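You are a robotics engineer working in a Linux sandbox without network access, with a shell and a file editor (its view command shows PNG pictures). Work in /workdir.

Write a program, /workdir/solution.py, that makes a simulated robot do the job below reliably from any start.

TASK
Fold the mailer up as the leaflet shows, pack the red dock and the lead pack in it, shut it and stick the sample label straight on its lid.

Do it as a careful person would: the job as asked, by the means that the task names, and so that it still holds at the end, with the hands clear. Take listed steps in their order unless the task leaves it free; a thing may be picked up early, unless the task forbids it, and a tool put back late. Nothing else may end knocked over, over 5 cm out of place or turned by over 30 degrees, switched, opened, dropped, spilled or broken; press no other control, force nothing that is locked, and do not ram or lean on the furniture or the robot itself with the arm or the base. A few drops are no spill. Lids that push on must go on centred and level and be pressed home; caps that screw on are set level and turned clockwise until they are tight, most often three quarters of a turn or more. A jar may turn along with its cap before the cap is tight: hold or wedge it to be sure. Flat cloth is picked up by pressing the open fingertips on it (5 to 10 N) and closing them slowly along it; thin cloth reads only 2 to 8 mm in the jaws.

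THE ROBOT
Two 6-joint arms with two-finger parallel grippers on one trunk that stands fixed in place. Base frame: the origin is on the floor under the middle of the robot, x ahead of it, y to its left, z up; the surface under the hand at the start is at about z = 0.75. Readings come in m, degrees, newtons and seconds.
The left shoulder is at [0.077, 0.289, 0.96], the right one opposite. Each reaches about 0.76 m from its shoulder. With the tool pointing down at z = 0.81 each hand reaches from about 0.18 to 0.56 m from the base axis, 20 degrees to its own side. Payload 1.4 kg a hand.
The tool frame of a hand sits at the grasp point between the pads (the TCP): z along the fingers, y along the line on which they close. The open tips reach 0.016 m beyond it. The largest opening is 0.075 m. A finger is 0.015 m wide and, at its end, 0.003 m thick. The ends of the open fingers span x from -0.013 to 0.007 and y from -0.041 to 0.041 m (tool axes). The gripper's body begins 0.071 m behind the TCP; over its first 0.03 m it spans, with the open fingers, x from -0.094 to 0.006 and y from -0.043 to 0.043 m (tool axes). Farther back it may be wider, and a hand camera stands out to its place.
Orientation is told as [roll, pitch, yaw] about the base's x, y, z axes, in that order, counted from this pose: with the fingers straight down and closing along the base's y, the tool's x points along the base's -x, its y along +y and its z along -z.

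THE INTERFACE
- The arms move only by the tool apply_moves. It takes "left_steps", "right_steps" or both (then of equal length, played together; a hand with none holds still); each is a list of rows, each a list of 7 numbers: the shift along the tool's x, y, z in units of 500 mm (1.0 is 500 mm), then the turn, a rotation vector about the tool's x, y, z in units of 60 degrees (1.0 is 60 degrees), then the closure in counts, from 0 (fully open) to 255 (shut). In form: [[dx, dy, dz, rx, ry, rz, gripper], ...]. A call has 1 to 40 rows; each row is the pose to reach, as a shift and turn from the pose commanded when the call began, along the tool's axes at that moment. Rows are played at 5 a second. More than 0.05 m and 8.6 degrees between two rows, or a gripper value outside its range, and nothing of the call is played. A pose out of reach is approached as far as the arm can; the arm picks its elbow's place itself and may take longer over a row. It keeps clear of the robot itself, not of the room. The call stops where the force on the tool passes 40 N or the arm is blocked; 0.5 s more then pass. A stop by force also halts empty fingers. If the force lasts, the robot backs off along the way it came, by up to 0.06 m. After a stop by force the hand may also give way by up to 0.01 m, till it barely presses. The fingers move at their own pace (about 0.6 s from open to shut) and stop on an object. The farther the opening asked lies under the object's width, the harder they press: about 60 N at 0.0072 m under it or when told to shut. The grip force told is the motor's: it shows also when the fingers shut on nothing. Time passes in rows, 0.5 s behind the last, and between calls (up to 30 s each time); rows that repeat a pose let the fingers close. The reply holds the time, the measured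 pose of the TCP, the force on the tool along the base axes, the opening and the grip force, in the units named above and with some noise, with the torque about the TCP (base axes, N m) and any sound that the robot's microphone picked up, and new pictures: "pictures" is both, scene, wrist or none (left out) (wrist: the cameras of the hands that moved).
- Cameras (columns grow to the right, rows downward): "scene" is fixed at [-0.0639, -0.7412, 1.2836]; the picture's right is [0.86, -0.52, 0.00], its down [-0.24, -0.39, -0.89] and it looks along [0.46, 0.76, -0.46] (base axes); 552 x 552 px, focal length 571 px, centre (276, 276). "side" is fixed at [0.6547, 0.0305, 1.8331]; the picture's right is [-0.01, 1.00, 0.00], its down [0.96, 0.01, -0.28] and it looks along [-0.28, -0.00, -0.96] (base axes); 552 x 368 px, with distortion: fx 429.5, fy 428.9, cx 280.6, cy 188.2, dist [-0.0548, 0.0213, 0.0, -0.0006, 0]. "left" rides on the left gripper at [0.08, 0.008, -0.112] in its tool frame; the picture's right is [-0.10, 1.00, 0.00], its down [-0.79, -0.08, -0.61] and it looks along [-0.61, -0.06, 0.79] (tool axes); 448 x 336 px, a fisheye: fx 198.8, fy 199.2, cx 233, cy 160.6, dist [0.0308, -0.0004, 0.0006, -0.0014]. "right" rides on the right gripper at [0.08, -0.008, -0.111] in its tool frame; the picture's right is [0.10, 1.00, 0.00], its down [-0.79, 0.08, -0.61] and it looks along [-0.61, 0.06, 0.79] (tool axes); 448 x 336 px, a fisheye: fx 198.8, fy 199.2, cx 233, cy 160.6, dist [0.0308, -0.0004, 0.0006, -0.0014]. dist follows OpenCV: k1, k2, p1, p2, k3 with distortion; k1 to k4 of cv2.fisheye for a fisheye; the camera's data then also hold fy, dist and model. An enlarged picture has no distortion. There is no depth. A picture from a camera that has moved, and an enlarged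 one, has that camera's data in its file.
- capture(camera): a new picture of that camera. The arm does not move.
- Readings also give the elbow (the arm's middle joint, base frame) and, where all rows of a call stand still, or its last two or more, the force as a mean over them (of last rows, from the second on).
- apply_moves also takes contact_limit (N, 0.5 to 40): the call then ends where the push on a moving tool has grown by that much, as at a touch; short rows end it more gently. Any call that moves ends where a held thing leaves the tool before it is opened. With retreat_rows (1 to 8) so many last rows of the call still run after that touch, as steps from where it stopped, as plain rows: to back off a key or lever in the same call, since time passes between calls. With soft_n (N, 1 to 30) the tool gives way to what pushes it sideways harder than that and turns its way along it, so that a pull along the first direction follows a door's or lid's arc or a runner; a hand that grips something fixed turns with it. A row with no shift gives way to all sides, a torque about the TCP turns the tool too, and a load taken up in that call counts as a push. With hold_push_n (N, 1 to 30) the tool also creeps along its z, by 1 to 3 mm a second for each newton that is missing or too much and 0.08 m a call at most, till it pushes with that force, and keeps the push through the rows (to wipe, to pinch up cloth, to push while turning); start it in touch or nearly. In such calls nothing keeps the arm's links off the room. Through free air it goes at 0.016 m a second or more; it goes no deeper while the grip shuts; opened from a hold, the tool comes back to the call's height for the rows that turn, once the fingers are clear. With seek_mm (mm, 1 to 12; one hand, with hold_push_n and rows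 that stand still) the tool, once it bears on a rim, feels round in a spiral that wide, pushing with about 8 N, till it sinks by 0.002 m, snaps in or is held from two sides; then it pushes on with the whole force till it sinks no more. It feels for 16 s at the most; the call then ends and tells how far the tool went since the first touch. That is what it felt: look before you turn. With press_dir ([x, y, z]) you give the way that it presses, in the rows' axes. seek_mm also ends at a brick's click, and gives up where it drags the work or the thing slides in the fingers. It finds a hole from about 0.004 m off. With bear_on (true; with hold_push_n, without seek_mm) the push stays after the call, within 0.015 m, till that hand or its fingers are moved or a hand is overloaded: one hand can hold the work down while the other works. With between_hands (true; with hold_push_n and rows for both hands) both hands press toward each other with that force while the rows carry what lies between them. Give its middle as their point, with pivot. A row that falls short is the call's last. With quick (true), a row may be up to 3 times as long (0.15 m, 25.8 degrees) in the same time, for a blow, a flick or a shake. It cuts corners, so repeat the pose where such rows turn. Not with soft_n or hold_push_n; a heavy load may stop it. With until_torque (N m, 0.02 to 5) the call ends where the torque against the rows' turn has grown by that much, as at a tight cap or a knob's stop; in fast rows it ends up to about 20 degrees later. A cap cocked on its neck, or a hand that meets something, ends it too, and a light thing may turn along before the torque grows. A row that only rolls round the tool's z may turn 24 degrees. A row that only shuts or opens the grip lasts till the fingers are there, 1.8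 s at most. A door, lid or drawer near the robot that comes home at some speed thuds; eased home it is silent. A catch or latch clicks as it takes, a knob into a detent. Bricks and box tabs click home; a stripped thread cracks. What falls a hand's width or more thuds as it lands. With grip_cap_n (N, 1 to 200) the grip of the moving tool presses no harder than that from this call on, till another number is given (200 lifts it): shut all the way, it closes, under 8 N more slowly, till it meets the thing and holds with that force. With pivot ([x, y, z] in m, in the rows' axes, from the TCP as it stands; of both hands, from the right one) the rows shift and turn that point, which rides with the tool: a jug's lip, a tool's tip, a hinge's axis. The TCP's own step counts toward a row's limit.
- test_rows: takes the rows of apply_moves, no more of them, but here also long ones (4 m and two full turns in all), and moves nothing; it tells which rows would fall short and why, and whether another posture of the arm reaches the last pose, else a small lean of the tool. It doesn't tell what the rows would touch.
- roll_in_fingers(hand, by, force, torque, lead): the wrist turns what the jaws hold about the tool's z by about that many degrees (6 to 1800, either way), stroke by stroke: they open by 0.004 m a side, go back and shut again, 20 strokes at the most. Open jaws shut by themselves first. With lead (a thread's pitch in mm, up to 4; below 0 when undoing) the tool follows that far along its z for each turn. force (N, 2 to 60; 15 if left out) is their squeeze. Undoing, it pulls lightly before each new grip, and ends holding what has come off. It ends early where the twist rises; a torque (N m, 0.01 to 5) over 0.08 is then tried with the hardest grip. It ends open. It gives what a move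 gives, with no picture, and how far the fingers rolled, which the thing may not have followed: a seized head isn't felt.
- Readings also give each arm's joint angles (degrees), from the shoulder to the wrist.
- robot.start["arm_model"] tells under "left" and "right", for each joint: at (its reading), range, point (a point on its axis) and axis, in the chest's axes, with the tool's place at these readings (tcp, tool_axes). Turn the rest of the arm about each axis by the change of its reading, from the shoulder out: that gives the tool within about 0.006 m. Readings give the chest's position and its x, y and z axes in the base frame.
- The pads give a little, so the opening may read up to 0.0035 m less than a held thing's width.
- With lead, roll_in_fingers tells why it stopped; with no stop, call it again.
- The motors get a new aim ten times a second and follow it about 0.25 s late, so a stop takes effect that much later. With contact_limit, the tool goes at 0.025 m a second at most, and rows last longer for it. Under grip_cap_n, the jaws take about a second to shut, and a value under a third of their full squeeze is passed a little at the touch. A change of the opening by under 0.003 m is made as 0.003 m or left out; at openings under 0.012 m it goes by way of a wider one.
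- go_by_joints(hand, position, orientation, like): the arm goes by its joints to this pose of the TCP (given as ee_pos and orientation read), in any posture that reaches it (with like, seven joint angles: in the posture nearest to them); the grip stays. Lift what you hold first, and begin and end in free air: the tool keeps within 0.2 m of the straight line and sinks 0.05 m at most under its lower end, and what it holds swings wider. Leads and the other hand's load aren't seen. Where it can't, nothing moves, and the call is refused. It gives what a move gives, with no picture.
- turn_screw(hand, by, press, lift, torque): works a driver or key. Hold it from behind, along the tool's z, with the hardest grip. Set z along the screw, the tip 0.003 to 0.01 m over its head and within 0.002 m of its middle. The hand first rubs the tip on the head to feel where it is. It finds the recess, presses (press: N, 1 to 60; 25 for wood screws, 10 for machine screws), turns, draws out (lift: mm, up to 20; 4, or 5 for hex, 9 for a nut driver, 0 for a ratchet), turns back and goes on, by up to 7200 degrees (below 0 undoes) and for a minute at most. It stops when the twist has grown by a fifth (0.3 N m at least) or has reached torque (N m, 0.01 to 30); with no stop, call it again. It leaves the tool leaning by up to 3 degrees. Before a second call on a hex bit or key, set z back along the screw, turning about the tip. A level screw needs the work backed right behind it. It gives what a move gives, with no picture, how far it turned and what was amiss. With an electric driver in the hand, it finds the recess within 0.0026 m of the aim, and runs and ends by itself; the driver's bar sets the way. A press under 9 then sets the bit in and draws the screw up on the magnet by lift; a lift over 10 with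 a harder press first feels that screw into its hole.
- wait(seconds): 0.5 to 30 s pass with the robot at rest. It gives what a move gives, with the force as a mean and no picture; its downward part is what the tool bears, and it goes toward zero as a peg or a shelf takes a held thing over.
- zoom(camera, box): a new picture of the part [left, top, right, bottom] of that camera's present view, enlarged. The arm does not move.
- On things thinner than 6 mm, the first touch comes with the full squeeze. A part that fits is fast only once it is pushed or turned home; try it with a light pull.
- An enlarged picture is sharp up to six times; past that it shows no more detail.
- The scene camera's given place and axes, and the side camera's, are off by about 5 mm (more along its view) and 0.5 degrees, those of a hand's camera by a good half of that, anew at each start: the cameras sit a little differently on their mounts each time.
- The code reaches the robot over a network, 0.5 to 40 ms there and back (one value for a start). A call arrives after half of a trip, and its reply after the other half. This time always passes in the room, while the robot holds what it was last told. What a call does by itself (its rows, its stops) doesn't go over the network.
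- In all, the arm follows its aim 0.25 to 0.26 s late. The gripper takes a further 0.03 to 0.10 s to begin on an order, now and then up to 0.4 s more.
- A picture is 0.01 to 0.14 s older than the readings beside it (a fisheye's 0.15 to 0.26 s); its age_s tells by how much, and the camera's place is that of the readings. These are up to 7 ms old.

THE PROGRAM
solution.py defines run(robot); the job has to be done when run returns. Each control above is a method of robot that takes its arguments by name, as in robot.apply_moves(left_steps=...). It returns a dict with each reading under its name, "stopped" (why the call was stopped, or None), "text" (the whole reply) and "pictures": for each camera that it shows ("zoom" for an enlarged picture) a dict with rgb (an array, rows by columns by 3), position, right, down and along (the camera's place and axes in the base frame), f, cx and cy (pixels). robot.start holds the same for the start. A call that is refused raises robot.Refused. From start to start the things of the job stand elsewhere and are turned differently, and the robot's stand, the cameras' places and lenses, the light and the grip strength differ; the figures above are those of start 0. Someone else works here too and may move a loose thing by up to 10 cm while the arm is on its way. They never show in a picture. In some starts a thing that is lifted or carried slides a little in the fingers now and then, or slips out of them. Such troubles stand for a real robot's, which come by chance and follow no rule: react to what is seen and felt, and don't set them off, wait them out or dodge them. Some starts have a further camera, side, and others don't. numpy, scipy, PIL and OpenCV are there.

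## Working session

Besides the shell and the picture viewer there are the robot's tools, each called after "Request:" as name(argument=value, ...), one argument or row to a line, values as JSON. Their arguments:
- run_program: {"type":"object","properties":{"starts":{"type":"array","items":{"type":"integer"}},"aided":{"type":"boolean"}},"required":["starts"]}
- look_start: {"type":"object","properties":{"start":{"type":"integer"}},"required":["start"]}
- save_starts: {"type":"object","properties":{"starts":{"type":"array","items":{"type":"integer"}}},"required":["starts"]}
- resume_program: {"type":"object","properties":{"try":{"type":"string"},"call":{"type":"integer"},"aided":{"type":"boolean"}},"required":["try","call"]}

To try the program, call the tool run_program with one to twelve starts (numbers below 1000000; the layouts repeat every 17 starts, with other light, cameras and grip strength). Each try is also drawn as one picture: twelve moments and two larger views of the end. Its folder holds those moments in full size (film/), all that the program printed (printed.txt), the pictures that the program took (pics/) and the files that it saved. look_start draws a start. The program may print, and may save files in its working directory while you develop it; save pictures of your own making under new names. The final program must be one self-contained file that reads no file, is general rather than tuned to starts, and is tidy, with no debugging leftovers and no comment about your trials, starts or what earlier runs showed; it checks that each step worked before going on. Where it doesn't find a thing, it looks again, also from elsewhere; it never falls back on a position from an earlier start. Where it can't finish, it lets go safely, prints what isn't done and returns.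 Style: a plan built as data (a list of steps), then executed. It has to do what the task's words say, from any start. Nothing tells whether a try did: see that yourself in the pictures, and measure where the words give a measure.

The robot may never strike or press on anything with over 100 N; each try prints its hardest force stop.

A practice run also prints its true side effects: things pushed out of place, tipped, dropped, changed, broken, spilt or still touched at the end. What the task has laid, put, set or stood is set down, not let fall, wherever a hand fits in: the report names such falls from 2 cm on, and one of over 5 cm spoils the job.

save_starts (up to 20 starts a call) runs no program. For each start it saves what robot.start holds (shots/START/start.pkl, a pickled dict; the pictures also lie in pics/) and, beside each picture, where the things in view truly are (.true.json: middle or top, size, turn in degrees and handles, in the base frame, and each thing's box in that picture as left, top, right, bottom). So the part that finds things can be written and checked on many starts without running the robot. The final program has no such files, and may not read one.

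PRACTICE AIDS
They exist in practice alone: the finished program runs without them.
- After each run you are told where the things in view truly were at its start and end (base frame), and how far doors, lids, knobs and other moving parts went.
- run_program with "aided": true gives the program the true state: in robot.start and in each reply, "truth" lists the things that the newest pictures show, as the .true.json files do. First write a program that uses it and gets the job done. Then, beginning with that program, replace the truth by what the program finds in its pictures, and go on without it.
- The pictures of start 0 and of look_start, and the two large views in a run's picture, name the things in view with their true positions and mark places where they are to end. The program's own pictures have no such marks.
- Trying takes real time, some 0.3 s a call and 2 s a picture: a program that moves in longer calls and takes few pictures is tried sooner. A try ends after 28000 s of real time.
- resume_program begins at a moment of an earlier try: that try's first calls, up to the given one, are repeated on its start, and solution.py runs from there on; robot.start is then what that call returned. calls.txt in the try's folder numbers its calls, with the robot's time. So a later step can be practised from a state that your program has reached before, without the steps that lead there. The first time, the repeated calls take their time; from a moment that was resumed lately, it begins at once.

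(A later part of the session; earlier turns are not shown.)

```bash
cd /workdir && cat src/h_stroke.py src/e_room.py
```

```text
# ---------------------------------------------------------------- strokes
PAD, TIPS = mm(5.5, 0, 0), mm(5.5, 2.5, 0)       # half the size of a pad's end and of the shut fingertips


def key(point, axes, opening=SHUT, push=NO_PUSH, folds=None, finger=0, half=TIPS, toward=-EZ, against=None, share=0.0,
        back=0.0, moved=np.eye(4), step=0.008, ways=(), feel=(), squeeze=None):
    """One moment of a stroke: the hand, turned like axes, has its fingertips at point.

    finger (1 or -1) means the inner end of one finger instead. Of a patch of that half size, the corner is meant that
    leads toward; against is a panel's slab that the fingers must stay behind. share blends the stroke's first and
    last free turn, back draws the hand back along its fingers, and moved then carries the whole pose along.
    step is how far a row goes on the way there; ways are the directions in which the work holds the hand back,
    and feel those in which a touch tells where the work truly is."""
    return dict(point=np.array(point, float), axes=axes, opening=opening, push=wrench(push), folds=folds or {},
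                finger=finger, half=half, toward=toward, against=against, share=share, back=back, moved=moved, step=step, squeeze=squeeze,
                ways=np.reshape(ways, (-1, 3)), feel=np.reshape(feel, (-1, 3)))


def overlap(k, R, p):
    """How far the fingers reach through the panel that they push."""
    balls = np.concatenate([(FINGER + [0, k['opening'] / 2, 0, 0]) * [1, s, 1, 1] for s in (1, -1) if s * k['finger'] >= 0])
    centres = apply(pose(R, p), balls[:, :3])
    beside = np.maximum((centres @ k['against'][:8, :3].T + k['against'][:8, 3]).max(-1) - 0.003, 0)
    return np.maximum(((centres - k['point']) @ k['toward'] + balls[:, 3] - 0.001 - 3 * beside).max(-1), 0)


class Stroke:
    """A hand's way, told in the frame of the work, with some freedom in how the hand is turned.

    It comes through free air, meets the work, works and leaves: four lists of keys.
    freedom holds rotation vectors (degrees) for its beginning and its end; slide holds shifts of the whole way.
    sure is how well the hand's own picture must show the mailer where it is expected.
    A kind of stroke that has been tried again and again gives way to other kinds."""

    def __init__(self, arm, frame, parts, freedom, touching, slide=(), reach=0.03, sure=0.12):
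        self.arm, self.frame, self.keys, self.touching, self.reach = arm, frame, sum(parts, []), touching, reach
        self.meets, self.works, self.leaves, _ = np.cumsum([len(part) for part in parts])
        self.freedom = [np.radians(np.reshape(f, (-1, 3))) for f in freedom]
        self.slide = np.reshape(slide, (-1, 3))
        self.size = sum(map(len, self.freedom)) + len(self.slide)
        self.x, self.price, self.kind, self.sure = np.zeros(self.size), np.full(self.size, 0.03), None, sure
        self.openings = np.array([k['opening'] for k in self.keys])

    @property
    def pushes(self):
        return np.array([k['push'] for k in self.keys]) @ np.kron(np.eye(2), self.frame[:3, :3].T)

    def poses(self, X=None):
        if X is None:
            return self.poses(self.x[None])[:, 0]
        first, change, slide = np.split(2 * np.tanh(X / 2), np.cumsum([len(f) for f in self.freedom]), 1)
        first, poses = rv(first @ self.freedom[0]), []
        for k in self.keys:
            R = (rv(k['share'] * change @ self.freedom[1]) @ first if k['share'] else first) @ k['axes']
            corner = k['finger'] * k['opening'] / 2 * EY + k['half'] * np.tanh(8 * k['toward'] @ R)
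            p = k['point'] + slide @ self.slide - turned(R, corner)
            if k['against'] is not None:
                p = p - overlap(k, R, p)[:, None] * k['toward']
            poses.append(self.frame @ k['moved'] @ pose(R, p - k['back'] * R[..., 2]))
        return np.array(poses)

    def play(self, rig, first, last=None):
        part = slice(first, last)
        if self.keys[part]:
            steps = np.array([k['step'] for k in self.keys[part]])
            rig.move(self.arm, self.poses()[part], self.openings[part], self.pushes[part], steps, 5.0)

    def come(self, rig):
        rig.travel(self.arm, self.poses()[0], self.openings[0])
        self.arm.at_work = True
        self.play(rig, 1, self.meets)

    def sight(self, rig):
        """Corrects the way by what the hand's own camera sees of the mailer."""
        rig.calm(self.arm)
        self.frame = inv(hand_error(rig, self.arm, self.sure)) @ self.frame
        self.play(rig, self.meets - 1, self.meets)
        rig.settle(self.arm, 0.0025, 2)

    def meet(self, rig):
        arm = self.arm
        for n in range(self.meets, self.works):
            self.play(rig, n, n + 1)
            feel = self.keys[n]['feel'] @ self.frame[:3, :3].T
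            for _ in range(3 * len(feel)):
                rig.flush()
                short = np.clip(feel @ (arm.pose - arm.goal)[:3, 3], -0.005, 0.005)
                self.frame = shift(short @ feel) @ self.frame
                log('    feel', (short * 1e3).round(1))  # DEV
                if short.min() > -0.001 or len(feel) > 1:
                    break
                self.play(rig, n, n + 1)

    def begin(self, rig):
        if self.tight > 0.9:
            why(self, rig.room)  # DEV
            raise NoRoom('there is no room for the %s hand' % self.arm.hand)
        self.come(rig)
        self.sight(rig)
        self.meet(rig)

    def work(self, rig):
        """Plays key by key, pushing on harder where the hand is held back. False if the hand lost its way."""
        arm, poses, extra = self.arm, self.poses(), np.zeros(3)
        for n in range(self.works, self.leaves):
            k = self.keys[n]
            ways = k['ways'] @ self.frame[:3, :3].T
            extra, rig.squeeze = ways @ extra @ ways, k['squeeze'] or rig.squeeze
            for _ in range(3 if n == self.leaves - 1 else 1):
                rig.move(arm, poses[n], k['opening'], self.pushes[n] + wrench(extra), k['step'], 5.0)
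                rig.flush()
                miss = (arm.goal - arm.pose)[:3, 3]
                log('    ', n, '@%d' % rig.robot.n, (miss @ self.frame[:3, :3] * 1e3).round(), (ways @ extra).round(1), ang(rig, *k['folds']), [round(a) for a in k['folds'].values() if np.ndim(a) == 0], ang(rig, *WATCH), 'w', round(arm.width * 1e3), round(k['opening'] * 1e3))  # DEV
                snap(rig)  # DEV
                if norm(miss) > 0.025:
                    return False
                leads = give(arm.hand, arm.aim, ways)
                extra = np.clip(ways @ extra + 0.8 * np.linalg.solve(leads * STIFFNESS @ leads.T, ways @ miss), -5, 5) @ ways
                if norm(ways @ miss) < 0.003:
                    break
        return True

    def leave(self, rig):
        if self.arm.at_work:
            self.play(rig, self.leaves)
        self.arm.at_work = False

    def bodies(self):
        return self.arm.bodies(self.poses(), self.openings, self.pushes)

    def tightness(self, X, room, others=None, weight=1.0, moves=None):
        """How tight the way is at each key: 0 with room to spare, 1 at a touch or a joint's stop."""
        arm, tight = self.arm, []
        for n, (k, T, push) in enumerate(zip(self.keys, self.poses(X), self.pushes)):
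            q = ik(arm.hand, T if moves is None else moves @ T)
            balls, led = arm_balls(arm.hand, q, k['opening']), q - arm.offset + give(arm.hand, q, push)
            touching = self.touching if self.meets <= n < len(self.keys) - 1 else ()
            leading = arm_balls(arm.hand, led, k['opening'])
            parts = [room.crowding(balls, k['folds'], touching, self.reach, moves), strain(q - arm.offset), strain(led), near_trunk(leading)]
            if k['against'] is None:
                parts.append(1 - T[:, :3, 2] @ (self.frame @ k['moved'])[:3, :3] @ k['toward'] / 0.15)
            if others is not None:
                parts += [weight * others.crowding(balls), weight * others.crowding(leading)]
            tight.append(np.max(parts, 0))
        return np.array(tight)

    def choose(self, room, others=None, weight=1.0, spread=1.0):
        """Picks the free turns that leave the most room; others is the other arm's sweep."""
        def cost(X):
            tight = self.tightness(X, room, others, weight) ** 2
            return tight.max(0) + 0.3 * tight.mean(0) + X ** 2 @ self.price
        self.cost, self.x = search(cost, self.size, self.x, count=40, rounds=5, spread=spread)
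        self.cost += np.clip(0.25 * (room.tried[self.kind] - 1), 0, 0.5) + 0.01 * room.tried[self.kind]
        self.tight = self.tightness(self.x[None], room, others).max()
        return self


def best_of(strokes, room, others=None):
    return min((s.choose(room, others) for s in strokes), key=lambda s: s.cost)


def plan_pair(room, strokes, holds):
    """The best stroke of one hand together with a hold of the other."""
    pairs, strokes = [], sorted((s.choose(room) for s in strokes), key=lambda s: s.cost)
    for attempt in range(4):
        for stroke in map(copy.copy, strokes):
            if pairs and stroke.cost > pairs[0][0] - 0.05:
                break
            hold = holds(stroke)
            if attempt % 2:
                stroke.choose(room, Sweep(hold.choose(room).bodies()), 0.2)
            for weight in (0.3, 1.0):
                hold.choose(room, Sweep(stroke.bodies()), weight, 0.8)
                stroke.choose(room, Sweep(hold.bodies()), weight, 0.7)
                if hold.tight < 0.3:
                    break
            hold.tight = hold.tightness(hold.x[None], room, Sweep(stroke.bodies())).max()
            pairs = sorted(pairs + [(stroke.cost + hold.cost, stroke, hold)], key=lambda pair: pair[0])
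        _, stroke, hold = pairs[0]
        if not 0.5 + 0.1 * attempt < max(stroke.tight, hold.tight) < 2.5 - 0.5 * attempt:
            break
    log('   plan', stroke.arm.hand, attempt, round(stroke.tight, 2), stroke.x.round(1), round(hold.tight, 2), hold.x.round(1))  # DEV
    return stroke, hold


# ---------------------------------------------------------------- room for the arms
def slab(outline, low, high):
    """The bounding planes of a convex outline that is thick from low to high."""
    corners = cv2.convexHull(np.float32(outline)[:, :2] * 1000)
    corners = cv2.approxPolyDP(corners, 1.5, True)[:, 0] / 1000
    sides = np.insert(ConvexHull(corners).equations, 2, 0, 1)
    return np.r_[np.resize(sides, (8, 4)), [[0, 0, 1, -high], [0, 0, -1, low]]]


def block(T, length, width, low, high):
    return slab(np.array([[1, 1], [1, -1], [-1, -1], [-1, 1]]) * [length / 2, width / 2], low, high) @ inv(T)


PANEL_SLABS = np.array([slab(outline, 0, CARD) for _, _, _, outline in PANELS.values()])
BODY = {'trunk': block(shift(0.055 * EX), 0.2, 0.81, 0.0, 0.925),
        **{hand + ' shoulder': block(shift([0.06, 0.3 * s, 0]), 0.11, 0.1, 0.9, 1.03) for hand, s in SIDE.items()}}
BENCH_CORNER, BENCH_CELL = np.array([0.0, -0.8, TABLE_Z]), 0.008
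WANTED = np.clip(0.15 * FROM_TIP, 0.002, 0.015)


def slab_distances(slabs, points):
    d = np.float32(slabs.swapaxes(0, 1).reshape(-1, 4)) @ np.float32(np.insert(points.reshape(-1, 3), 3, 1, 1).T)
    d = d.reshape(10, len(slabs), *points.shape[:-1])
    side, face = d[:8].max(0), d[8:].max(0)
    return np.hypot(np.maximum(side, 0), np.maximum(face, 0)) + np.minimum(np.maximum(side, face), 0)


class Room:
    """The mailer as it was last seen, and what else stands on the bench."""

    def __init__(self):
        self.M, self.folds, self.worked, self.tried, self.righted = None, {}, {}, Counter(), Counter()
        self.places, self.things, self.keep_off = {}, {}, dict(BODY)
        self.bench = self.open = self.middle = None
        self.clicked, self.packed, self.carried, self.wing_arm = set(), set(), 0, None
        self.placed, self.label, self.pressed = set(), None, False

    def free_bench(self, points, or_air=False):
        return map_coordinates(self.open if or_air else self.bench, np.moveaxis((points - BENCH_CORNER) / BENCH_CELL, -1, 0)[:2], order=1, mode='nearest')

    def distances(self, points, folds=None, moves=None):
        """The names of all that stands about, and how far each is from the points. moves shifts the mailer, for each row of points anew."""
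        names, slabs = ['bench', *self.keep_off, *self.things], []
        d = [points[None, ..., 2] - TABLE_Z - CARD, slab_distances(np.array([*self.keep_off.values(), *self.things.values()]), points)]
        if self.M is not None:
            for k, (name, T) in enumerate(panel_poses(self.M, {**self.folds, **(folds or {})}).items()):
                if T[2, 2] < 0.999 or abs(T[2, 3] - TABLE_Z) > 0.002:
                    names.append(name)
                    slabs.append(PANEL_SLABS[k] @ inv(T))
        if slabs:
            d.append(slab_distances(np.array(slabs), points if moves is None else apply(inv(moves), points)))
        return names, np.concatenate(d)

    def crowding(self, balls, folds=None, touching=(), reach=0.03, moves=None):
        """For each arm in a batch: 0 with room to spare, 1 where it touches something, more where it cuts into it.

        The last bit of the fingers may touch what is named in touching."""
        names, d = self.distances(balls[:, :-4], folds, moves)
        d = d - RADII[:-4]
        for k, name in enumerate(names):
            if name in touching:
                d[k][:, FROM_TIP[:-4] < (0.015 if name == 'bench' else reach)] = 1
        return np.maximum(1 - d.min(0) / WANTED[:-4], 0).max(1)


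class Sweep:
    """The space that an arm takes up, as a grid of distances."""
    CELL, FAR = 0.008, 0.075

    def __init__(self, balls):
        balls = np.c_[balls.reshape(-1, 3), np.resize(RADII, balls.size // 3)]
        balls = balls[np.unique(np.round(balls / [0.004, 0.004, 0.004, 0.001]), axis=0, return_index=True)[1]]
        self.corner = balls[:, :3].min(0) - 0.135
        self.grid = np.full(np.ceil((balls[:, :3].max(0) + 0.135 - self.corner) / self.CELL).astype(int), self.FAR, np.float32)
        for *centre, radius in balls:
            at, n = (centre - self.corner) / self.CELL, (radius + self.FAR) / self.CELL
            window = tuple(slice(int(c - n) + 1, int(c + n) + 1) for c in at)
            x, y, z = (np.float32((np.arange(w.start, w.stop) - c) * self.CELL) ** 2 for w, c in zip(window, at))
            np.minimum(self.grid[window], np.sqrt(x[:, None, None] + y[:, None] + z) - np.float32(radius), out=self.grid[window])

    def crowding(self, balls):
        d = map_coordinates(self.grid, np.moveaxis((balls - self.corner) / self.CELL, -1, 0), order=1, cval=self.FAR)
        return np.maximum(1 - ((d - RADII).min(-1) - 0.006) / 0.02, 0)


def near_trunk(balls):
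    """0 for a hand that is well clear of the trunk, 1 where the robot would refuse the command."""
    hand = slice(len(RADII) - sum(map(len, LINKS.values())))
    return np.maximum(1.6 - (slab_distances(BODY['trunk'][None], balls[:, hand])[0] - RADII[hand]).min(1) / 0.018, 0)


def strain(q):
    """0 for joints well inside their range, 1 at a stop."""
    return np.maximum(1 - joint_margin(q) / 12, 0)
```

```bash
cd /workdir && sed -n 1,330p src/i_fold.py
```

```text
# ---------------------------------------------------------------- folding
HOLD_N, SCOOP_GAP = 20.0, 0.05
ANY_WAY = np.diag([25.0, 25.0, 55.0])


def panel_pose(room, panel, folds=None):
    return panel_poses(np.eye(4), {**room.folds, **(folds or {})})[panel]


def sprung(folds, kept=0.5):
    """The folds once the hand has let go."""
    return {name: np.sign(a) * np.clip(abs(a) - 22, 0, kept * abs(a)) for name, a in folds.items()}


def at_ease(arm, frame, point, lean=0.45):
    """Axes, in that frame, of a hand that points down and away from its shoulder."""
    outward = unit((apply(frame, point) - CHAIN[arm.hand][0][0]) * [1, 1, 0]) @ frame[:3, :3]
    return pointing(lean * outward - EZ, -outward)


def bearing(stroke, arm, point, axes, force, freedom, slide=()):
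    """One hand's shut fingertips press down on a point during the other one's stroke."""
    states, tips = [k['folds'] for k in stroke.keys], dict(point=point, axes=axes)
    parts = ([key(back=0.07, **tips), key(back=0.008, step=0.014, **dict(tips, point=point + 0.1 * point[2] * EZ))],
             [key(push=-1.5 * EZ, step=0.002, **tips), key(push=-force * EZ, **tips)],
             [key(push=-force * EZ, folds=folds, **tips) for folds in states[stroke.works:stroke.leaves][::-2][:3]],
             [key(push=-1.5 * EZ, folds=states[-1], **tips), key(back=0.07, step=0.015, folds=states[-1], **dict(tips, point=point + 0.3 * point[2] * EZ))])
    return Stroke(arm, stroke.frame, parts, (freedom, ()), ('bench', *(name for name in NAMES if point[2] > 0.03 and arm.hand in name)), slide)


def holding(rig, centre=(0, 0), play=(12, 20), force=HOLD_N):
    """The other hand presses the flat card on the bench during a stroke; centre's y counts toward that hand."""
    def hold(stroke):
        arm = rig.other(stroke.arm)
        point = mm(centre[0], arm.s * centre[1], 1.6)
        return bearing(stroke, arm, point, at_ease(arm, rig.room.M, point), force, ANY_WAY, [mm(play[0], 0, 0), mm(0, play[1], 0)])
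    return hold


def perform(rig, strokes, holds, dwell=0, finish=None):
    """One hand holds the mailer down while the other plays the best of the strokes."""
    stroke, hold = plan_pair(rig.room, strokes, holds)
    arm, tight = stroke.arm, max(stroke.tight, hold.tight)
    if make_room(rig, strokes, tight, hold.keys[0]['point']):
        return
    if tight > 0.9:
        why(stroke, rig.room, Sweep(hold.bodies())), why(hold, rig.room, Sweep(stroke.bodies()))  # DEV
        raise NoRoom('there is no room for both hands')
    rig.room.worked, rig.room.carried = stroke.keys[-1]['folds'], 0
    rig.room.tried[stroke.kind] += stroke.kind is not None
    rig.clear_way(arm, hold.bodies())
    hold.come(rig)
    hold.meet(rig)
    try:
        stroke.begin(rig)
        if not stroke.work(rig):
            raise Trouble('the %s hand lost its way' % arm.hand)
        if dwell:
            rig.wait(dwell)
        if finish:
            finish(stroke, hold)
        stroke.leave(rig)
        rig.flush()
    except Trouble:
        if hold.arm.at_work and gap(hold.arm.pose, hold.poses()[hold.works - 1])[0] < 0.03:
            hold.play(rig, hold.works - 1, hold.works)
            rig.flush()
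        draw_back(rig, arm)
        raise
    rig.room.folds.update(rig.room.worked)
    hold.leave(rig)


def draw_back(rig, arm):
    rig.move(arm, arm.goal, None if arm.load else min(arm.width + 0.016, OPEN))
    rig.rise(arm, 0.065)
    arm.at_work = False
    rig.flush()


def play_alone(rig, stroke, dwell=0):
    log('   plan', stroke.arm.hand, round(stroke.tight, 2), stroke.x.round(1))  # DEV
    rig.clear_way(rig.other(stroke.arm), stroke.bodies())
    stroke.begin(rig)
    worked = {name: a for name, a in stroke.keys[-1]['folds'].items() if name != 'floor'}
    rig.room.worked = {**rig.room.worked, **worked}
    stroke.work(rig)
    if dwell:
        rig.wait(dwell)
    stroke.leave(rig)
    rig.room.folds.update(worked)


def perform_alone(rig, strokes, dwell=0):
    stroke = best_of(strokes, rig.room)
    if not make_room(rig, strokes, stroke.tight):
        play_alone(rig, stroke, dwell)
        rig.room.carried = 0


def scooping(arm, room, panel, edge, inward, moments, slide=()):
    """One pad meets a panel's edge and carries it up, with the other finger over the card.

    A moment gives the folds, how far the edge has climbed the pad, and the push along the card and across it.
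    Beyond the bench the pad sinks, so the hand leans more to keep the other finger up."""
    along, foot, strokes = np.cross(EZ, inward), edge * [1, 1, 0], []
    start = apply(panel_pose(room, panel), foot)
    gained, low = np.clip(start[2], 0, 0.01), start[2] < 0.012
    sinks = low and room.free_bench(apply(room.M, [start]))[0] < 0.002
    start, down, side_lean = start - gained * EZ, -(2.0 * low + 1.5 * sinks) * EZ, 4 if gained < 0.003 and panel == 'front' else 15
    for s in (1, -1):
        axes = pointing(np.tan(np.radians(15 if sinks else 3.3)) * inward - EZ, s * along)
        pad, before, work = dict(axes=axes, opening=SCOOP_GAP, finger=-np.sign(axes[:, 1] @ inward), half=PAD), start - 0.008 * inward, []
        for folds, climb, push, lift in moments:
            T = panel_pose(room, panel, folds)
            point, share = apply(T, foot) - max(climb / 1000, gained) * EZ, np.clip(2 * T[:3, 2] @ inward - 0.8, 0, 1)
            work.append(key(point, push=T[:3, :3] @ (push * inward + lift * EZ), folds=folds, share=share, ways=T[:3, 2],
                            step=np.interp(point[2], [0.016, 0.04], [0.002, 0.008]), **pad))
        after = dict(pad, point=apply(panel_pose(room, panel, sprung(folds)), foot) - 0.012 * inward, share=share, folds=sprung(folds))
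        parts = ([key(before, back=0.045, **pad), key(before + 0.008 * EZ, step=0.012, **pad)],
                 [key(before, push=down, step=0.002, feel=[EZ] * bool(low and not sinks), **pad)]
                 + [key(start, push=min(push, moments[0][2]) * inward + down, step=0.003, **pad) for push in (3.5, 3.5, 4.5, 5.5)]
                 + [key(start, push=moments[0][2] * inward + down, feel=[EX, EY], **pad)],
                 work, [key(back=-0.004, **after), key(back=0.03, step=0.014, **after)])
        strokes.append(Stroke(arm, room.M, parts, ([side_lean * inward], [20 * inward, 12 * along, 8 * EZ]), ('bench', panel), slide, 0.04))
        strokes[-1].price[0], strokes[-1].kind = (0.03 + 0.3 * (gained < 0.003)) * (side_lean / 15) ** 2, (panel, *edge, s * (panel != 'front'))
    return strokes


def arc(creases, rest, peak, lift):
    """The moments of a scoop about creases that bend together. A flat panel is only kinked: friction alone carries its edge."""
    if rest < 2.8:
        return [(dict.fromkeys(creases, a), 0, max(3.0 + 0.085 * lift * a, 6), lift * a / 20) for a in (6, 13, 20, 27)]
    angles = [a for a in (14, 25, 40, 56, 72, 90) if rest + 4 < a < peak - 6] + [peak]
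    return [(dict.fromkeys(creases, a), np.interp(a, [45, 90], [0, 10]), np.interp(a, [25, 60], [1.2 + lift, 0]),
             lift * min(1, (a - rest) / 26)) for a in angles]


def kinked_wings(rig):
    """The arms on whose side the wing has a kink, else both."""
    return [arm for arm in rig.arms.values() if rig.room.folds['wing ' + arm.hand] > 2.8] or list(rig.arms.values())


def wing_strokes(arm, room, peak=70):
    wing = 'wing ' + arm.hand
    return scooping(arm, room, wing, mm(174, arm.s * 128.1, 0), -arm.s * EY, arc([wing], room.folds[wing], peak, 1.7), [mm(3, 0, 0)])


def scoop_wing(rig, arms):
    perform(rig, [stroke for arm in arms for stroke in wing_strokes(arm, rig.room)], holding(rig, (155, 15)))


def raise_front(rig, peak=90):
    """Where the front edge is out of reach, a wing is lifted first, as a handle to move the blank by."""
    room = rig.room
    moments = arc(['front'], room.folds['front'], peak, 2.8)
    strokes = [stroke for arm in rig.arms.values()
               for stroke in scooping(arm, room, 'front', mm(-LID_X, arm.s * 36, 0), EX, moments, [mm(0, 8, 0)])]
    try:
        perform(rig, strokes, holding(rig, (12, 0)))
    except NoRoom:
        scoop_wing(rig, kinked_wings(rig))


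def lift_wing(rig):
    """Lifts the wing on the side that has more room for raising the back wall."""
    room, choices = rig.room, []
    if room.wing_arm:
        return scoop_wing(rig, [rig.arms[room.wing_arm]])
    for arm in kinked_wings(rig):
        later = copy.copy(room)
        later.folds = {**room.folds, 'wing ' + arm.hand: 36}
        strokes = back_strokes(arm, later)
        M, lowest, staying = best_place(later, strokes, best_of(strokes, later).tight, [wing_strokes(arm, later)])
        better = lowest + 2 + 3 * room.carried < staying and room.carried < 2
        choices.append((lowest + 2 if better else staying, better, M, arm))
    _, better, M, arm = min(choices, key=lambda choice: choice[0])
    if better:
        carry(rig, M)
    else:
        room.wing_arm = arm.hand
        scoop_wing(rig, [arm])


def kink_side(rig, side):
    room, s, creases = rig.room, SIDE[side], ['top ' + side, 'inner ' + side]
    moments = [(dict(zip(creases, folds)), 0, push, lift) for folds, push, lift in [((6, 6), 5.6, 0.6), ((13, 13), 5.6, 1.1), ((15, 24), 6.2, 1.4), ((14, 40), 5.5, 1.2)]]
    strokes = [stroke for x in (-24, 24) for stroke in
               scooping(rig.arms[side], room, creases[1], mm(x, s * 211.6, 0), -s * EY, moments, [mm(3, 0, 0)])]
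    perform(rig, strokes, holding(rig, (0, 15), (5, 20)))


def pinching(arm, room, panel, point, inward, moments, turn, ending=None, first=None, opening=0.024):
    """The pads take a panel by its faces, from its edge, and lead it through the moments (folds, push, way).

    They meet it as if it had the first folds, and lead it on through the folds of the ending before they let go."""
    if ending is None:
        rest = sprung(moments[-1][0], 0.58)
        ending = [{name: (a + rest[name]) / 2 for name, a in moments[-1][0].items()}, rest]
    strokes, after, fingers = [], {panel: room.folds[panel], **ending[-1]}, rot(EZ, turn) @ inward
    for s in (1, -1):
        def at(state, **more):
            return key(point, pointing(fingers, s * np.cross(EZ, fingers)), half=NO_PUSH, toward=inward, moved=panel_pose(room, panel, state), **more)
        parts = ([at(first, opening=opening, back=back) for back in (0.06, 0.0)],
                 [at(first, folds=first, feel=feel) for feel in ((), (), (), np.eye(3))],
                 [at(folds, folds=folds, push=push * way, ways=way) for folds, push, way in moments],
                 [at(folds, folds=folds) for folds in ending] + [at(after, folds=after, opening=0.024, back=back, step=0.01) for back in (0.0, 0.0, 0.06)])
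        strokes.append(Stroke(arm, room.M, parts, ([12 * EZ], ()), (panel,), (), 0.06))
    return strokes


def back_strokes(arm, room, peak=151, lid=-97):
    angles = [a for a in (8, 25, 50, 75, 98, 120, 138) if room.folds['back'] + 4 < a < peak - 6] + [peak]
    moments = [({'back': a, 'lid': min(room.folds['lid'], np.interp(a, [20, peak], [0, lid]))}, np.interp(a, [0, 45], [0, 4.5]), rot(-EY, a) @ EZ)
               for a in angles]
    return pinching(arm, room, 'wing ' + arm.hand, mm(170, arm.s * 102, 0.8), -arm.s * EY, moments, 25 * arm.s)


def raise_back(rig):
    """A lifted wing is the handle that leads the lid, and with it the back wall."""
    arm = max(rig.arms.values(), key=lambda arm: rig.room.folds['wing ' + arm.hand])
    perform(rig, back_strokes(arm, rig.room), holding(rig, (-28, 20), (4, 20)), dwell=16)


def on_face(room, panel, spot, folds):
    """The part of a key that puts the fingers against a panel's outer face."""
    T = panel_pose(room, panel, folds)
    return dict(point=apply(T, spot), toward=T[:3, 2], against=PANEL_SLABS[list(PANELS).index(panel)] @ inv(T))


def pressing(arm, room, panel, spot, peak, force, axes, slide=(), reach=0.07, freedom=1.0, lead=15, beside=()):
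    """The shut fingers, turned like axes(angle), push a standing panel at spot(angle) round its crease, to the peak angle and back."""
    rest = room.folds[panel]
    after = {panel: max(rest, 0.58 * peak)}

    def at(angle, **more):
        return key(axes=axes(angle), share=np.clip((angle - rest) / (peak - rest), 0, 1), **on_face(room, panel, spot(angle), {panel: angle}), **more)
    work = []
    for angle in np.linspace(rest, peak, int((peak - rest) / 22) + 2)[1:]:
        way = panel_pose(room, panel, {panel: angle})[:3, 2]
        work.append(at(angle, folds={panel: angle}, push=force * np.interp(angle - rest, [0, 20, 100], [0, 0.5, 1]) * way, ways=way))
    clear = after[panel] - 22
    parts = ([at(rest - lead, back=0.07), at(rest - lead, back=0.035, step=0.014), at(rest - lead, step=0.01)], [], work,
             [at(a, folds={panel: max(a, after[panel])}, step=0.01) for a in np.linspace(peak, clear, 4)[1:]]
             + [at(clear, folds=after, back=0.06, step=0.014)])
    return Stroke(arm, room.M, parts, (freedom * ANY_WAY, 0.5 * ANY_WAY), (panel, *beside), slide, reach)


def overfold_front(rig, peak=147):
    room = rig.room
    strokes = [pressing(arm, room, 'front', lambda angle: mm(np.interp(angle, [28, 42], [-111, -101]), arm.s * 38, 0), peak, 3.6,
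                        lambda _: at_ease(arm, room.M, mm(-60, 0, 0), 0.6), [mm(0, 8, 0)]) for arm in rig.arms.values()]
    perform(rig, strokes, holding(rig, (32, 0), (4, 28), 14), dwell=15)


def fold_ear(rig, end, side, peak=152):
    """The ear is pushed low down and with the very tips, which leaves its wall standing."""
    room, s, arm, ear = rig.room, SIDE[side], rig.arms[side], end + ' ear ' + side
    strokes = []

    def spot(angle):
        raised = 31 * np.sin(np.radians(angle)) * np.cos(np.radians(room.folds['back']))
        return mm(max(74 - raised, 65) if end == 'back' else -66, s * np.interp(angle, [-20, 20], [118, 112]), 0)
    for swing in (-1, 0, 1):
        def axes(angle):
            fingers, toward = unit([0.2, -s * np.interp(angle, [20, 110], [0.9 if end == 'back' else 0.4, 0.3]), -1]), panel_pose(room, ear, {ear: angle})[:3, 2]
            fingers += max(0, np.interp(angle, [0, 60], [0.1, 0.42]) - fingers @ toward) * toward
            return pointing(fingers, rot(EZ, swing * np.interp(angle, [30, 140], [20, 70])) @ -EX)
        strokes.append(pressing(arm, room, ear, spot, peak, 0.45, axes, reach=0.025, freedom=0.5, lead=11))
    perform(rig, strokes, holding(rig, (0, 30), (5, 15), 14), dwell=8)


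def righting(arm, room, end):
    """Pressing an ear down on the floor stands its wall upright."""
    ear, spot, strokes = end + ' ear ' + arm.hand, mm(112 if end == 'back' else -112, arm.s * 95, 0.8), []
    for camera in (EY, -EY):
        def at(angle, **more):
            axes = pointing(at_ease(arm, room.M, spot * [0.3, 0.8, 0], 0.25)[:, 2], camera)
            return key(apply(panel_pose(room, ear, {end: angle}), spot), axes, half=NO_PUSH, folds={end: angle}, **more)
        parts = ([at(room.folds[end], back=0.045), at(room.folds[end], back=0.01)], [], [at(92, push=-4.5 * EZ, step=0.003)],
                 [at(85), at(85, back=0.045)])
        strokes.append(Stroke(arm, room.M, parts, ([12 * EX, 8 * EY, 20 * EZ], ()), (ear,)))
    return strokes


def right_wall(rig, end):
    rig.room.righted[end] += 1
    perform_alone(rig, [stroke for arm in rig.arms.values() for stroke in righting(arm, rig.room, end)], dwell=8)


def tip_back(rig):
    """The fingers lie across the front wall's top edge and bring it down."""
    room, strokes = rig.room, []
    tilts = blend(room.folds['floor'], np.eye(4), [0, 0.3, 0.6, 0.9])
    for arm in rig.arms.values():
        for camera in (EX, -EX):
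            def at(D, height, **more):
                edge = apply(panel_pose(room, 'front', {'floor': D}), mm(-LID_X, 45 * arm.s, 0))
                return key(edge + height * EZ, pointing([0.6, -0.55 * arm.s, -0.55], camera), back=-0.022, half=NO_PUSH, folds={'floor': D}, **more)
            parts = [at(tilts[0], 0.06), at(tilts[0], 0.035)], [], [at(D, 0.01) for D in tilts], [at(np.eye(4), 0.07)]
            strokes.append(Stroke(arm, room.M, parts, (np.diag([7, 7, 12]), ()), NAMES, reach=0.07))
    try:
        play_alone(rig, best_of(strokes, room))
    finally:
        del room.folds['floor']


def from_above(room, panel, spot, camera, lean, folds=None):
    """The part of a key that puts a standing panel between the pads, leaning in its plane."""
    T = panel_pose(room, panel, folds)
    along = unit(np.cross(EZ, T[:3, 2]))
    along *= np.sign(along @ camera)
    return dict(point=apply(T, spot), axes=pointing(along * (along @ lean) - unit(EZ - T[2, 2] * T[:3, 2]), along), half=NO_PUSH, folds=folds)


def handles(rig):
    """The raised panels that a hand can move the mailer by."""
    return [(arm, panel, spot) for arm in rig.arms.values()
            for panel, spot, least in (('front', mm(-96, arm.s * 28, 0.8), 35), ('wing ' + arm.hand, mm(170, arm.s * 104, 0.8), 26))
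            if not arm.load and rig.room.folds[panel] > least and rig.room.folds['lid' if panel == 'front' else 'back'] < 15]


def freeing(room):
    """The first move of a mailer whose edge may lie under the tray: straight away from it, or the tray would swing along."""
    rim = placed_edges(all_poses(room.M, room.folds), slice(None))[0]
    if 'tray' not in room.things or (apart := slab_distances(room.things['tray'][None], rim)[0]).min() > 0.006:
        return []
    return [shift(0.018 * unit((rim[apart.argmin()] - room.places['tray'][:3, 3]) * [1, 1, 0]) @ room.M[:3, :3])]
```

```bash
cd /workdir && sed -n 330,560p src/i_fold.py
```

```text
def carry(rig, M):
    """Slides the mailer to another place, or as far toward it as a hand reaches."""
    room = rig.room
    room.carried, room.righted, first = room.carried + 1, Counter(), freeing(room)
    for share in (1, 0.6, 0.3):
        moves, strokes = [*first, *blend(first[0] if first else np.eye(4), inv(room.M) @ M, [share / 2, share])], []
        for arm, panel, spot in handles(rig):
            crease = PANELS[panel][2]
            for camera in (crease, -crease):
                pads = from_above(room, panel, spot, camera, at_ease(arm, room.M, spot, 0.3)[:, 2])
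                there = dict(pads, moved=moves[-1], folds={'floor': moves[-1]})
                parts = ([key(opening=0.024, back=back, **pads) for back in (0.06, 0.0)], [key(**pads)] * 4,
                         [key(ways=[EX, EY], **dict(pads, moved=D, folds={'floor': D})) for D in moves],
                         [key(**there)] + [key(opening=0.024, back=back, step=0.01, **there) for back in (0.0, 0.0, 0.06)])
                strokes.append(Stroke(arm, room.M, parts, ([15 * panel_pose(room, panel)[:3, 2]], ()), (panel,), reach=0.04))
        if (stroke := best_of(strokes, room)).tight < 0.85:
            break
    play_alone(rig, stroke)
    room.M = room.M @ moves[-1]


def from_shoulders(M):
    """How far the mailer lies from the farther shoulder."""
    return np.max([norm((M[..., :3, 3] - CHAIN[hand][0][0])[..., :2]) for hand in SIDE], 0)


def unease(room, places, held=NO_PUSH):
    """How badly the mailer lies at each place (x, y, yaw): near things, also on its way there, off the bench or out of reach. Its flaps may overhang if they must."""
    rim, feet = placed_edges(all_poses(np.eye(4), room.folds), slice(None, None, 2))[0], [mm(-FLOOR_X, 0, 0), mm(0, FLOOR_Y, 0), mm(0, -FLOOR_Y, 0)]
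    fixtures, here, M = np.array([BODY['trunk'], *room.things.values()]), np.r_[room.M[:2, 3], yaw_of(room.M)], flat_pose(*places.T)

    def from_things(places):
        return slab_distances(fixtures, apply(flat_pose(*places.T), rim[None])).min((0, 2))
    near_here = 0.022 - from_things(here[None])[0]
    apart = np.min([from_things(places)] + [from_things(here + t * (places - here)) + max(near_here - 0.025 * t, 0) for t in (0.15, 0.3, 0.5, 0.75)], 0)
    off_bench, in_doubt = ((0.018 - (room.free_bench(apply(M, rim[None]), or_air) + 0.3 * rim[:, 2]).min(1)) / 0.005 for or_air in (False, True))
    lacking = [(0.022 - apart) / 0.008, (0.01 - apart) / 0.002, np.maximum(np.minimum(off_bench, 3), in_doubt),
               (0.025 - room.free_bench(apply(M, [feet])).min(1)) / 0.005, (np.maximum(from_shoulders(M), from_shoulders(M @ shift(held))) - 0.6) / 0.02]
    return (np.maximum(lacking, 0) ** 2).sum(0)


def shove_blank(rig):
    """A pad pushes a blank that lies out of one hand's reach toward that hand, by the end of a flap. Then it has to be found anew."""
    room, arm, strokes = rig.room, nearest_arm(rig, rig.room.M), []
    inward = -arm.s * EY
    moves = shift(np.arange(0.03, 0.15, 0.005)[:, None] * (inward + 0.15 * EX))
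    move = moves[(unease(room, np.c_[(room.M @ moves)[:, :2, 3], yaw_of(room.M @ moves)]) + 200 * from_shoulders(room.M @ moves)).argmin()]
    for camera in (EX, -EX):
        axes = pointing(0.06 * inward - EZ, camera)

        def at(outside, height, **more):
            return key(mm(18, arm.s * (211.6 + outside), height), axes, SCOOP_GAP, finger=-np.sign(axes[:, 1] @ inward), half=PAD, **more)
        parts = ([at(8, 45), at(8, 8, step=0.012)], [at(8, 0, push=-2 * EZ, step=0.002, feel=[EZ])],
                 [at(0, 0, push=2.5 * (inward - EZ), moved=D, step=0.004) for D in (np.eye(4), move)], [at(8, 0, moved=move), at(8, 45, moved=move)])
        strokes.append(Stroke(arm, room.M, parts, ([8 * inward, 15 * EZ], ()), ('bench',)))
    play_alone(rig, best_of(strokes, room))
    log('   shoved', move[:2, 3], tstr(rig.reply))  # DEV
    room.M = None


def best_place(room, strokes, tight, also=(), leeway=1.0, held=NO_PUSH):
    """Where the mailer lies free and one of the strokes has room, and also one of each further list, near where both hands work at ease.

    Gives that place, its cost, and the cost of staying so tight."""
    middle, scale = [*room.middle, 0], leeway * np.array([0.04, 0.05, 8])
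    here = (np.r_[room.M[:2, 3], yaw_of(room.M)] - middle) / scale

    def place(X):
        return flat_pose(*(middle + scale * X[..., :3]).T)

    def cramped(stroke, X, choices):
        landings = [room.free_bench(apply(place(X), k['point'])) for k in stroke.keys if len(k['feel']) == 1]
        off_bench = sum(np.maximum((0.012 - landing) / 0.005, 0) ** 2 for landing in landings)
        return 20 * stroke.tightness(choices, room, moves=place(X) @ inv(room.M)).max(0) ** 2 + off_bench

    def lying(X):
        further = sum(np.min([cramped(stroke, X, np.tile(stroke.x, (len(X), 1))) for stroke in group], 0) for group in also)
        return unease(room, middle + scale * X, held) + 20 * np.log1p((X ** 2).sum(1) / 20) + further

    def improved(stroke, x):
        """Searches the place alone, the stroke's free turns alone, and then both."""
        for free, spread in ((np.arange(len(x)) < 3, 1.5), (np.arange(len(x)) >= 3, 0.9), (1, 0.4)):
            def cost(changes):
                X = x + free * changes
                return lying(X[:, :3]) + cramped(stroke, X, X[:, 3:]) + 10 * X[:, 3:] ** 2 @ stroke.price
            lowest, change = search(cost, len(x), count=18, rounds=3, spread=spread)
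            x = x + free * change
        return lowest, stroke, x
    first = search(lying, 3, here / 2, count=20, rounds=4, spread=1.5)[1]
    found = [(0, stroke, np.r_[first, stroke.x / 2]) for stroke in strokes]
    for enough in (5, 8, 14, np.inf):
        found = sorted((improved(stroke, x) for _, stroke, x in found), key=lambda result: result[0])[:2]
        lowest, _, x = found[0]
        if lowest < enough:
            break
    log('   place', round(lowest, 1), round(lying(here[None])[0], 1), round(tight, 2), place(x)[:2, 3], round(yaw_of(place(x))))  # DEV
    return place(x), lowest, lying(here[None])[0] + 20 * tight ** 2


def make_room(rig, strokes, tight, held=NO_PUSH):
    """Moves the mailer to where the strokes are less tight. False if it lies well enough, or as well as it can."""
    if tight < (0.9 if rig.room.placed else 0.6) or rig.room.carried >= 2 + 2 * (tight > 0.9) or not handles(rig):
        return False
    M, lowest, staying = best_place(rig.room, strokes, tight if tight > 0.9 else min(stroke.tight for stroke in strokes), held=held)
    if better := lowest < staying - 1.5 and max(np.divide(gap(M, rig.room.M), (0.012, 4))) > 1:
        carry(rig, M)
    return better


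def side_folds(side, outer, rolled):
    top = max(12, rolled - 125)
    return {'outer ' + side: outer, 'top ' + side: top, 'inner ' + side: rolled - top}


# Lifting a side: the outer wall's angle, both upper creases', the hand's lean outward, the opening (mm), and the push inward and upward.
LIFTING = [(4, 60, 32, 0, 0.9, 1.6), (26, 56, 32, 0, 0.6, 1.2), (50, 54, 34, 30, 0.4, 0.8), (72, 54, 38, 64, 0.3, 0.2), (86, 60, 40, 64, 0.6, -0.8)]
# Rolling it in: both upper creases, the outer fingertip's height, the hand's lean outward and toward the robot, the opening, and the push.
ROLLING = [(73, 50, 32, 23, 58, 1.5, -1.6), (91, 49, 20, 24, 52, 1.8, -2), (112, 43, 10, 27, 46, 1.8, -2.2),
           (137, 30, 5, 31, 36, 1.6, -2.4), (157, 17, 0, 35, 26, 1.2, -2.4), (180, 16, 0, 36, 2, 1.2, -2)]
PALM = mm(5, 0, -76)


def rolling(arm, room, side):
    """One finger gets under the kinked side flap and lifts it. The other one then keeps the outer wall up while the jaws roll the flap in.

    They squeeze the inner wall against the ears, where the slot is, and the palm presses the tab home."""
    s, inner = SIDE[side], 'inner ' + side
    outer, rolled, inward = room.folds['outer ' + side], room.folds['top ' + side] + room.folds[inner], -s * EY
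    home = dict.fromkeys(side_folds(side, 90, 180), 90.0)

    def axes(outward, backward):
        return rot(-s * EX, outward) @ rot(-EY, backward) @ DOWN

    def lifting(a, b, outward, opening, push, lift):
        folds, r = side_folds(side, a, max(b, rolled + 22)), np.interp(rolled, [35, 60], [44, 32])
        return key(axes=axes(outward, 23), opening=opening / 1000, finger=-s, half=PAD, folds=folds, push=push * inward + lift * EZ,
                   ways=[inward, EZ], share=1 - a / 90, **on_face(room, inner, mm(0, s * (INNER_Y + r), 0), folds))

    def backing(a, b, height, outward, backward, opening, push, lift):
        folds, x = side_folds(side, a, b), np.interp(backward, [23, 38], [0, 18])
        return key(axes=axes(outward, backward), opening=opening / 1000, finger=s, half=PAD, folds=folds, push=push * inward + lift * EZ,
                   ways=[inward, EZ][int(a > 86):], **on_face(room, 'outer ' + side, mm(x, s * (TOP_Y - 64 + height), 0), folds))

    def astride(y, z, opening, out=0.0, down=0.0, **more):
        push = np.r_[-out * inward - down * EZ, np.cross(axes(0, 38) @ PALM, -down * EZ)]
        return key(mm(18, s * y, z), axes(0, 38), opening, push, home, -s, NO_PUSH, **more)
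    if outer > 30 and rolled > 60:
        behind = dict(backing(outer - 8, rolled, 48, 44, 23, 58, 0, 0), folds={})
        parts = [[dict(behind, back=0.06)], [dict(behind, back=0.01)],
                 [dict(backing(a, rolled, 50, 44, 23, 58, push, 0), ways=inward[None])
                  for a, push in ((56, 0.7), (70, 1.5), (82, 2), (88, 2.2), (88, 2.2)) if a > min(outer, 90) - 8]]
    else:
        edge = apply(panel_pose(room, inner), mm(0, s * 213, 0))
        low = dict(axes=axes(30, 23), point=edge - min(edge[2], max(0.019, edge[2] / 2)) * EZ, share=1)
        before, down = dict(low, point=low['point'] - 0.012 * inward), (-1.5 if edge[2] < 0.018 else 0.0) * EZ
        parts = [[key(back=0.06, **before), key(back=0.012, step=0.012, **before)],
                 [key(push=down, step=0.005, **before), key(push=down + inward, **dict(low, point=low['point'] + 0.018 * inward))],
                 [lifting(*row) for row in LIFTING if row[0] > outer]]
    firm = np.interp(max(room.folds['front'], room.folds['back']), [79, 87], [0.3, 1])      # only upright walls stop the outer wall
    parts[2] += [backing(90, *row, firm * push, lift) for *row, push, lift in ROLLING]
    parts[2] += [astride(77, z, 0.002, out, down, step=0.002, squeeze=8) for z, out, down in [(15, 0, 0), (10, 0, 6), (9, 0, 16), (9, 0, 26)]]
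    parts.append([astride(*row, step=0.012) for row in [(72, 14, 0.013), (66, 22, 0.026), (66, 90, 0.026)]])
    return Stroke(arm, room.M, parts, ((), [15 * EY, 3 * EX, 10 * EZ]), ('bench', 'front ear ' + side, 'back ear ' + side, *home), (), 0.11)


def gripping_front(rig, force=14):
    """The other hand takes the front wall from above and bears down on it during a stroke."""
    def hold(stroke):
        room, arm, holds, states = rig.room, rig.other(stroke.arm), [], [k['folds'] for k in stroke.keys]
        for camera in (EY, -EY):
            def at(folds=None, **more):
                return key(**from_above(room, 'front', mm(-94, arm.s * 36, 0.8), camera, -0.5 * arm.s * EY, folds), **more)
            parts = ([at(opening=0.024, back=back) for back in (0.04, 0.0)], [at()] * 4 + [at(push=-force * EZ)],
                     [at(folds, push=-force * EZ) for folds in states[stroke.works:stroke.leaves][::-4]],
                     [at(states[-1])] + [at(states[-1], opening=0.024, back=back, step=0.01) for back in (0.0, 0.0, 0.04)])
            holds.append(Stroke(arm, room.M, parts, ([12 * panel_pose(room, 'front')[:3, 2]], ()), ('front',), [mm(0, 6, 0)], 0.04))
        return best_of(holds, room, Sweep(stroke.bodies()))
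    return hold


def roll_side(rig, side):
    """The palm presses again and again till the tab clicks. While no side holds them, the other hand stands the back and the front wall up for it."""
    room, clicks = rig.room, rig.clicks
    if side in rolled_in(room.folds) and room.tried['roll in the %s wall' % side] > 1:
        return room.clicked.add(side)

    def press_again(stroke):
        stroke.play(rig, stroke.leaves - 4, stroke.leaves)
        rig.wait(2)
        log('    again any', ang(rig, *room.worked), ang(rig, *WATCH))  # DEV

    def press_home(stroke, hold):
        room.folds.update(room.worked)
        for end in 2 * sorted(('back', 'front'), key=room.folds.get):
            if rig.clicks == clicks and room.clicked:
                press_again(stroke)
            elif rig.clicks == clicks:
                prop = best_of(righting(hold.arm, room, end), room, Sweep(stroke.bodies()[:, stroke.leaves - 4:stroke.leaves]))
                stroke.play(rig, stroke.leaves - 2, stroke.leaves - 1)
                hold.leave(rig)
                prop.begin(rig)
                stroke.play(rig, stroke.leaves - 3, stroke.leaves - 2)
                prop.work(rig)
                press_again(stroke)
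                prop.leave(rig)
    try:
        perform(rig, [rolling(rig.arms[side], room, side)], gripping_front(rig) if room.clicked else holding(rig, (-5, 38), (12, 10), 16), 1, press_home)
    finally:
        rig.squeeze = FULL_SQUEEZE
        if rig.clicks > clicks:
            room.clicked.add(side)
            room.folds.update({'front ear ' + side: 90.0, 'back ear ' + side: 90.0, 'front': 89.0, 'back': 89.0})
        elif 'outer ' + side in room.worked:
            room.folds.update(zip(room.worked, (50, 30, 72)))
            room.righted.clear()
```

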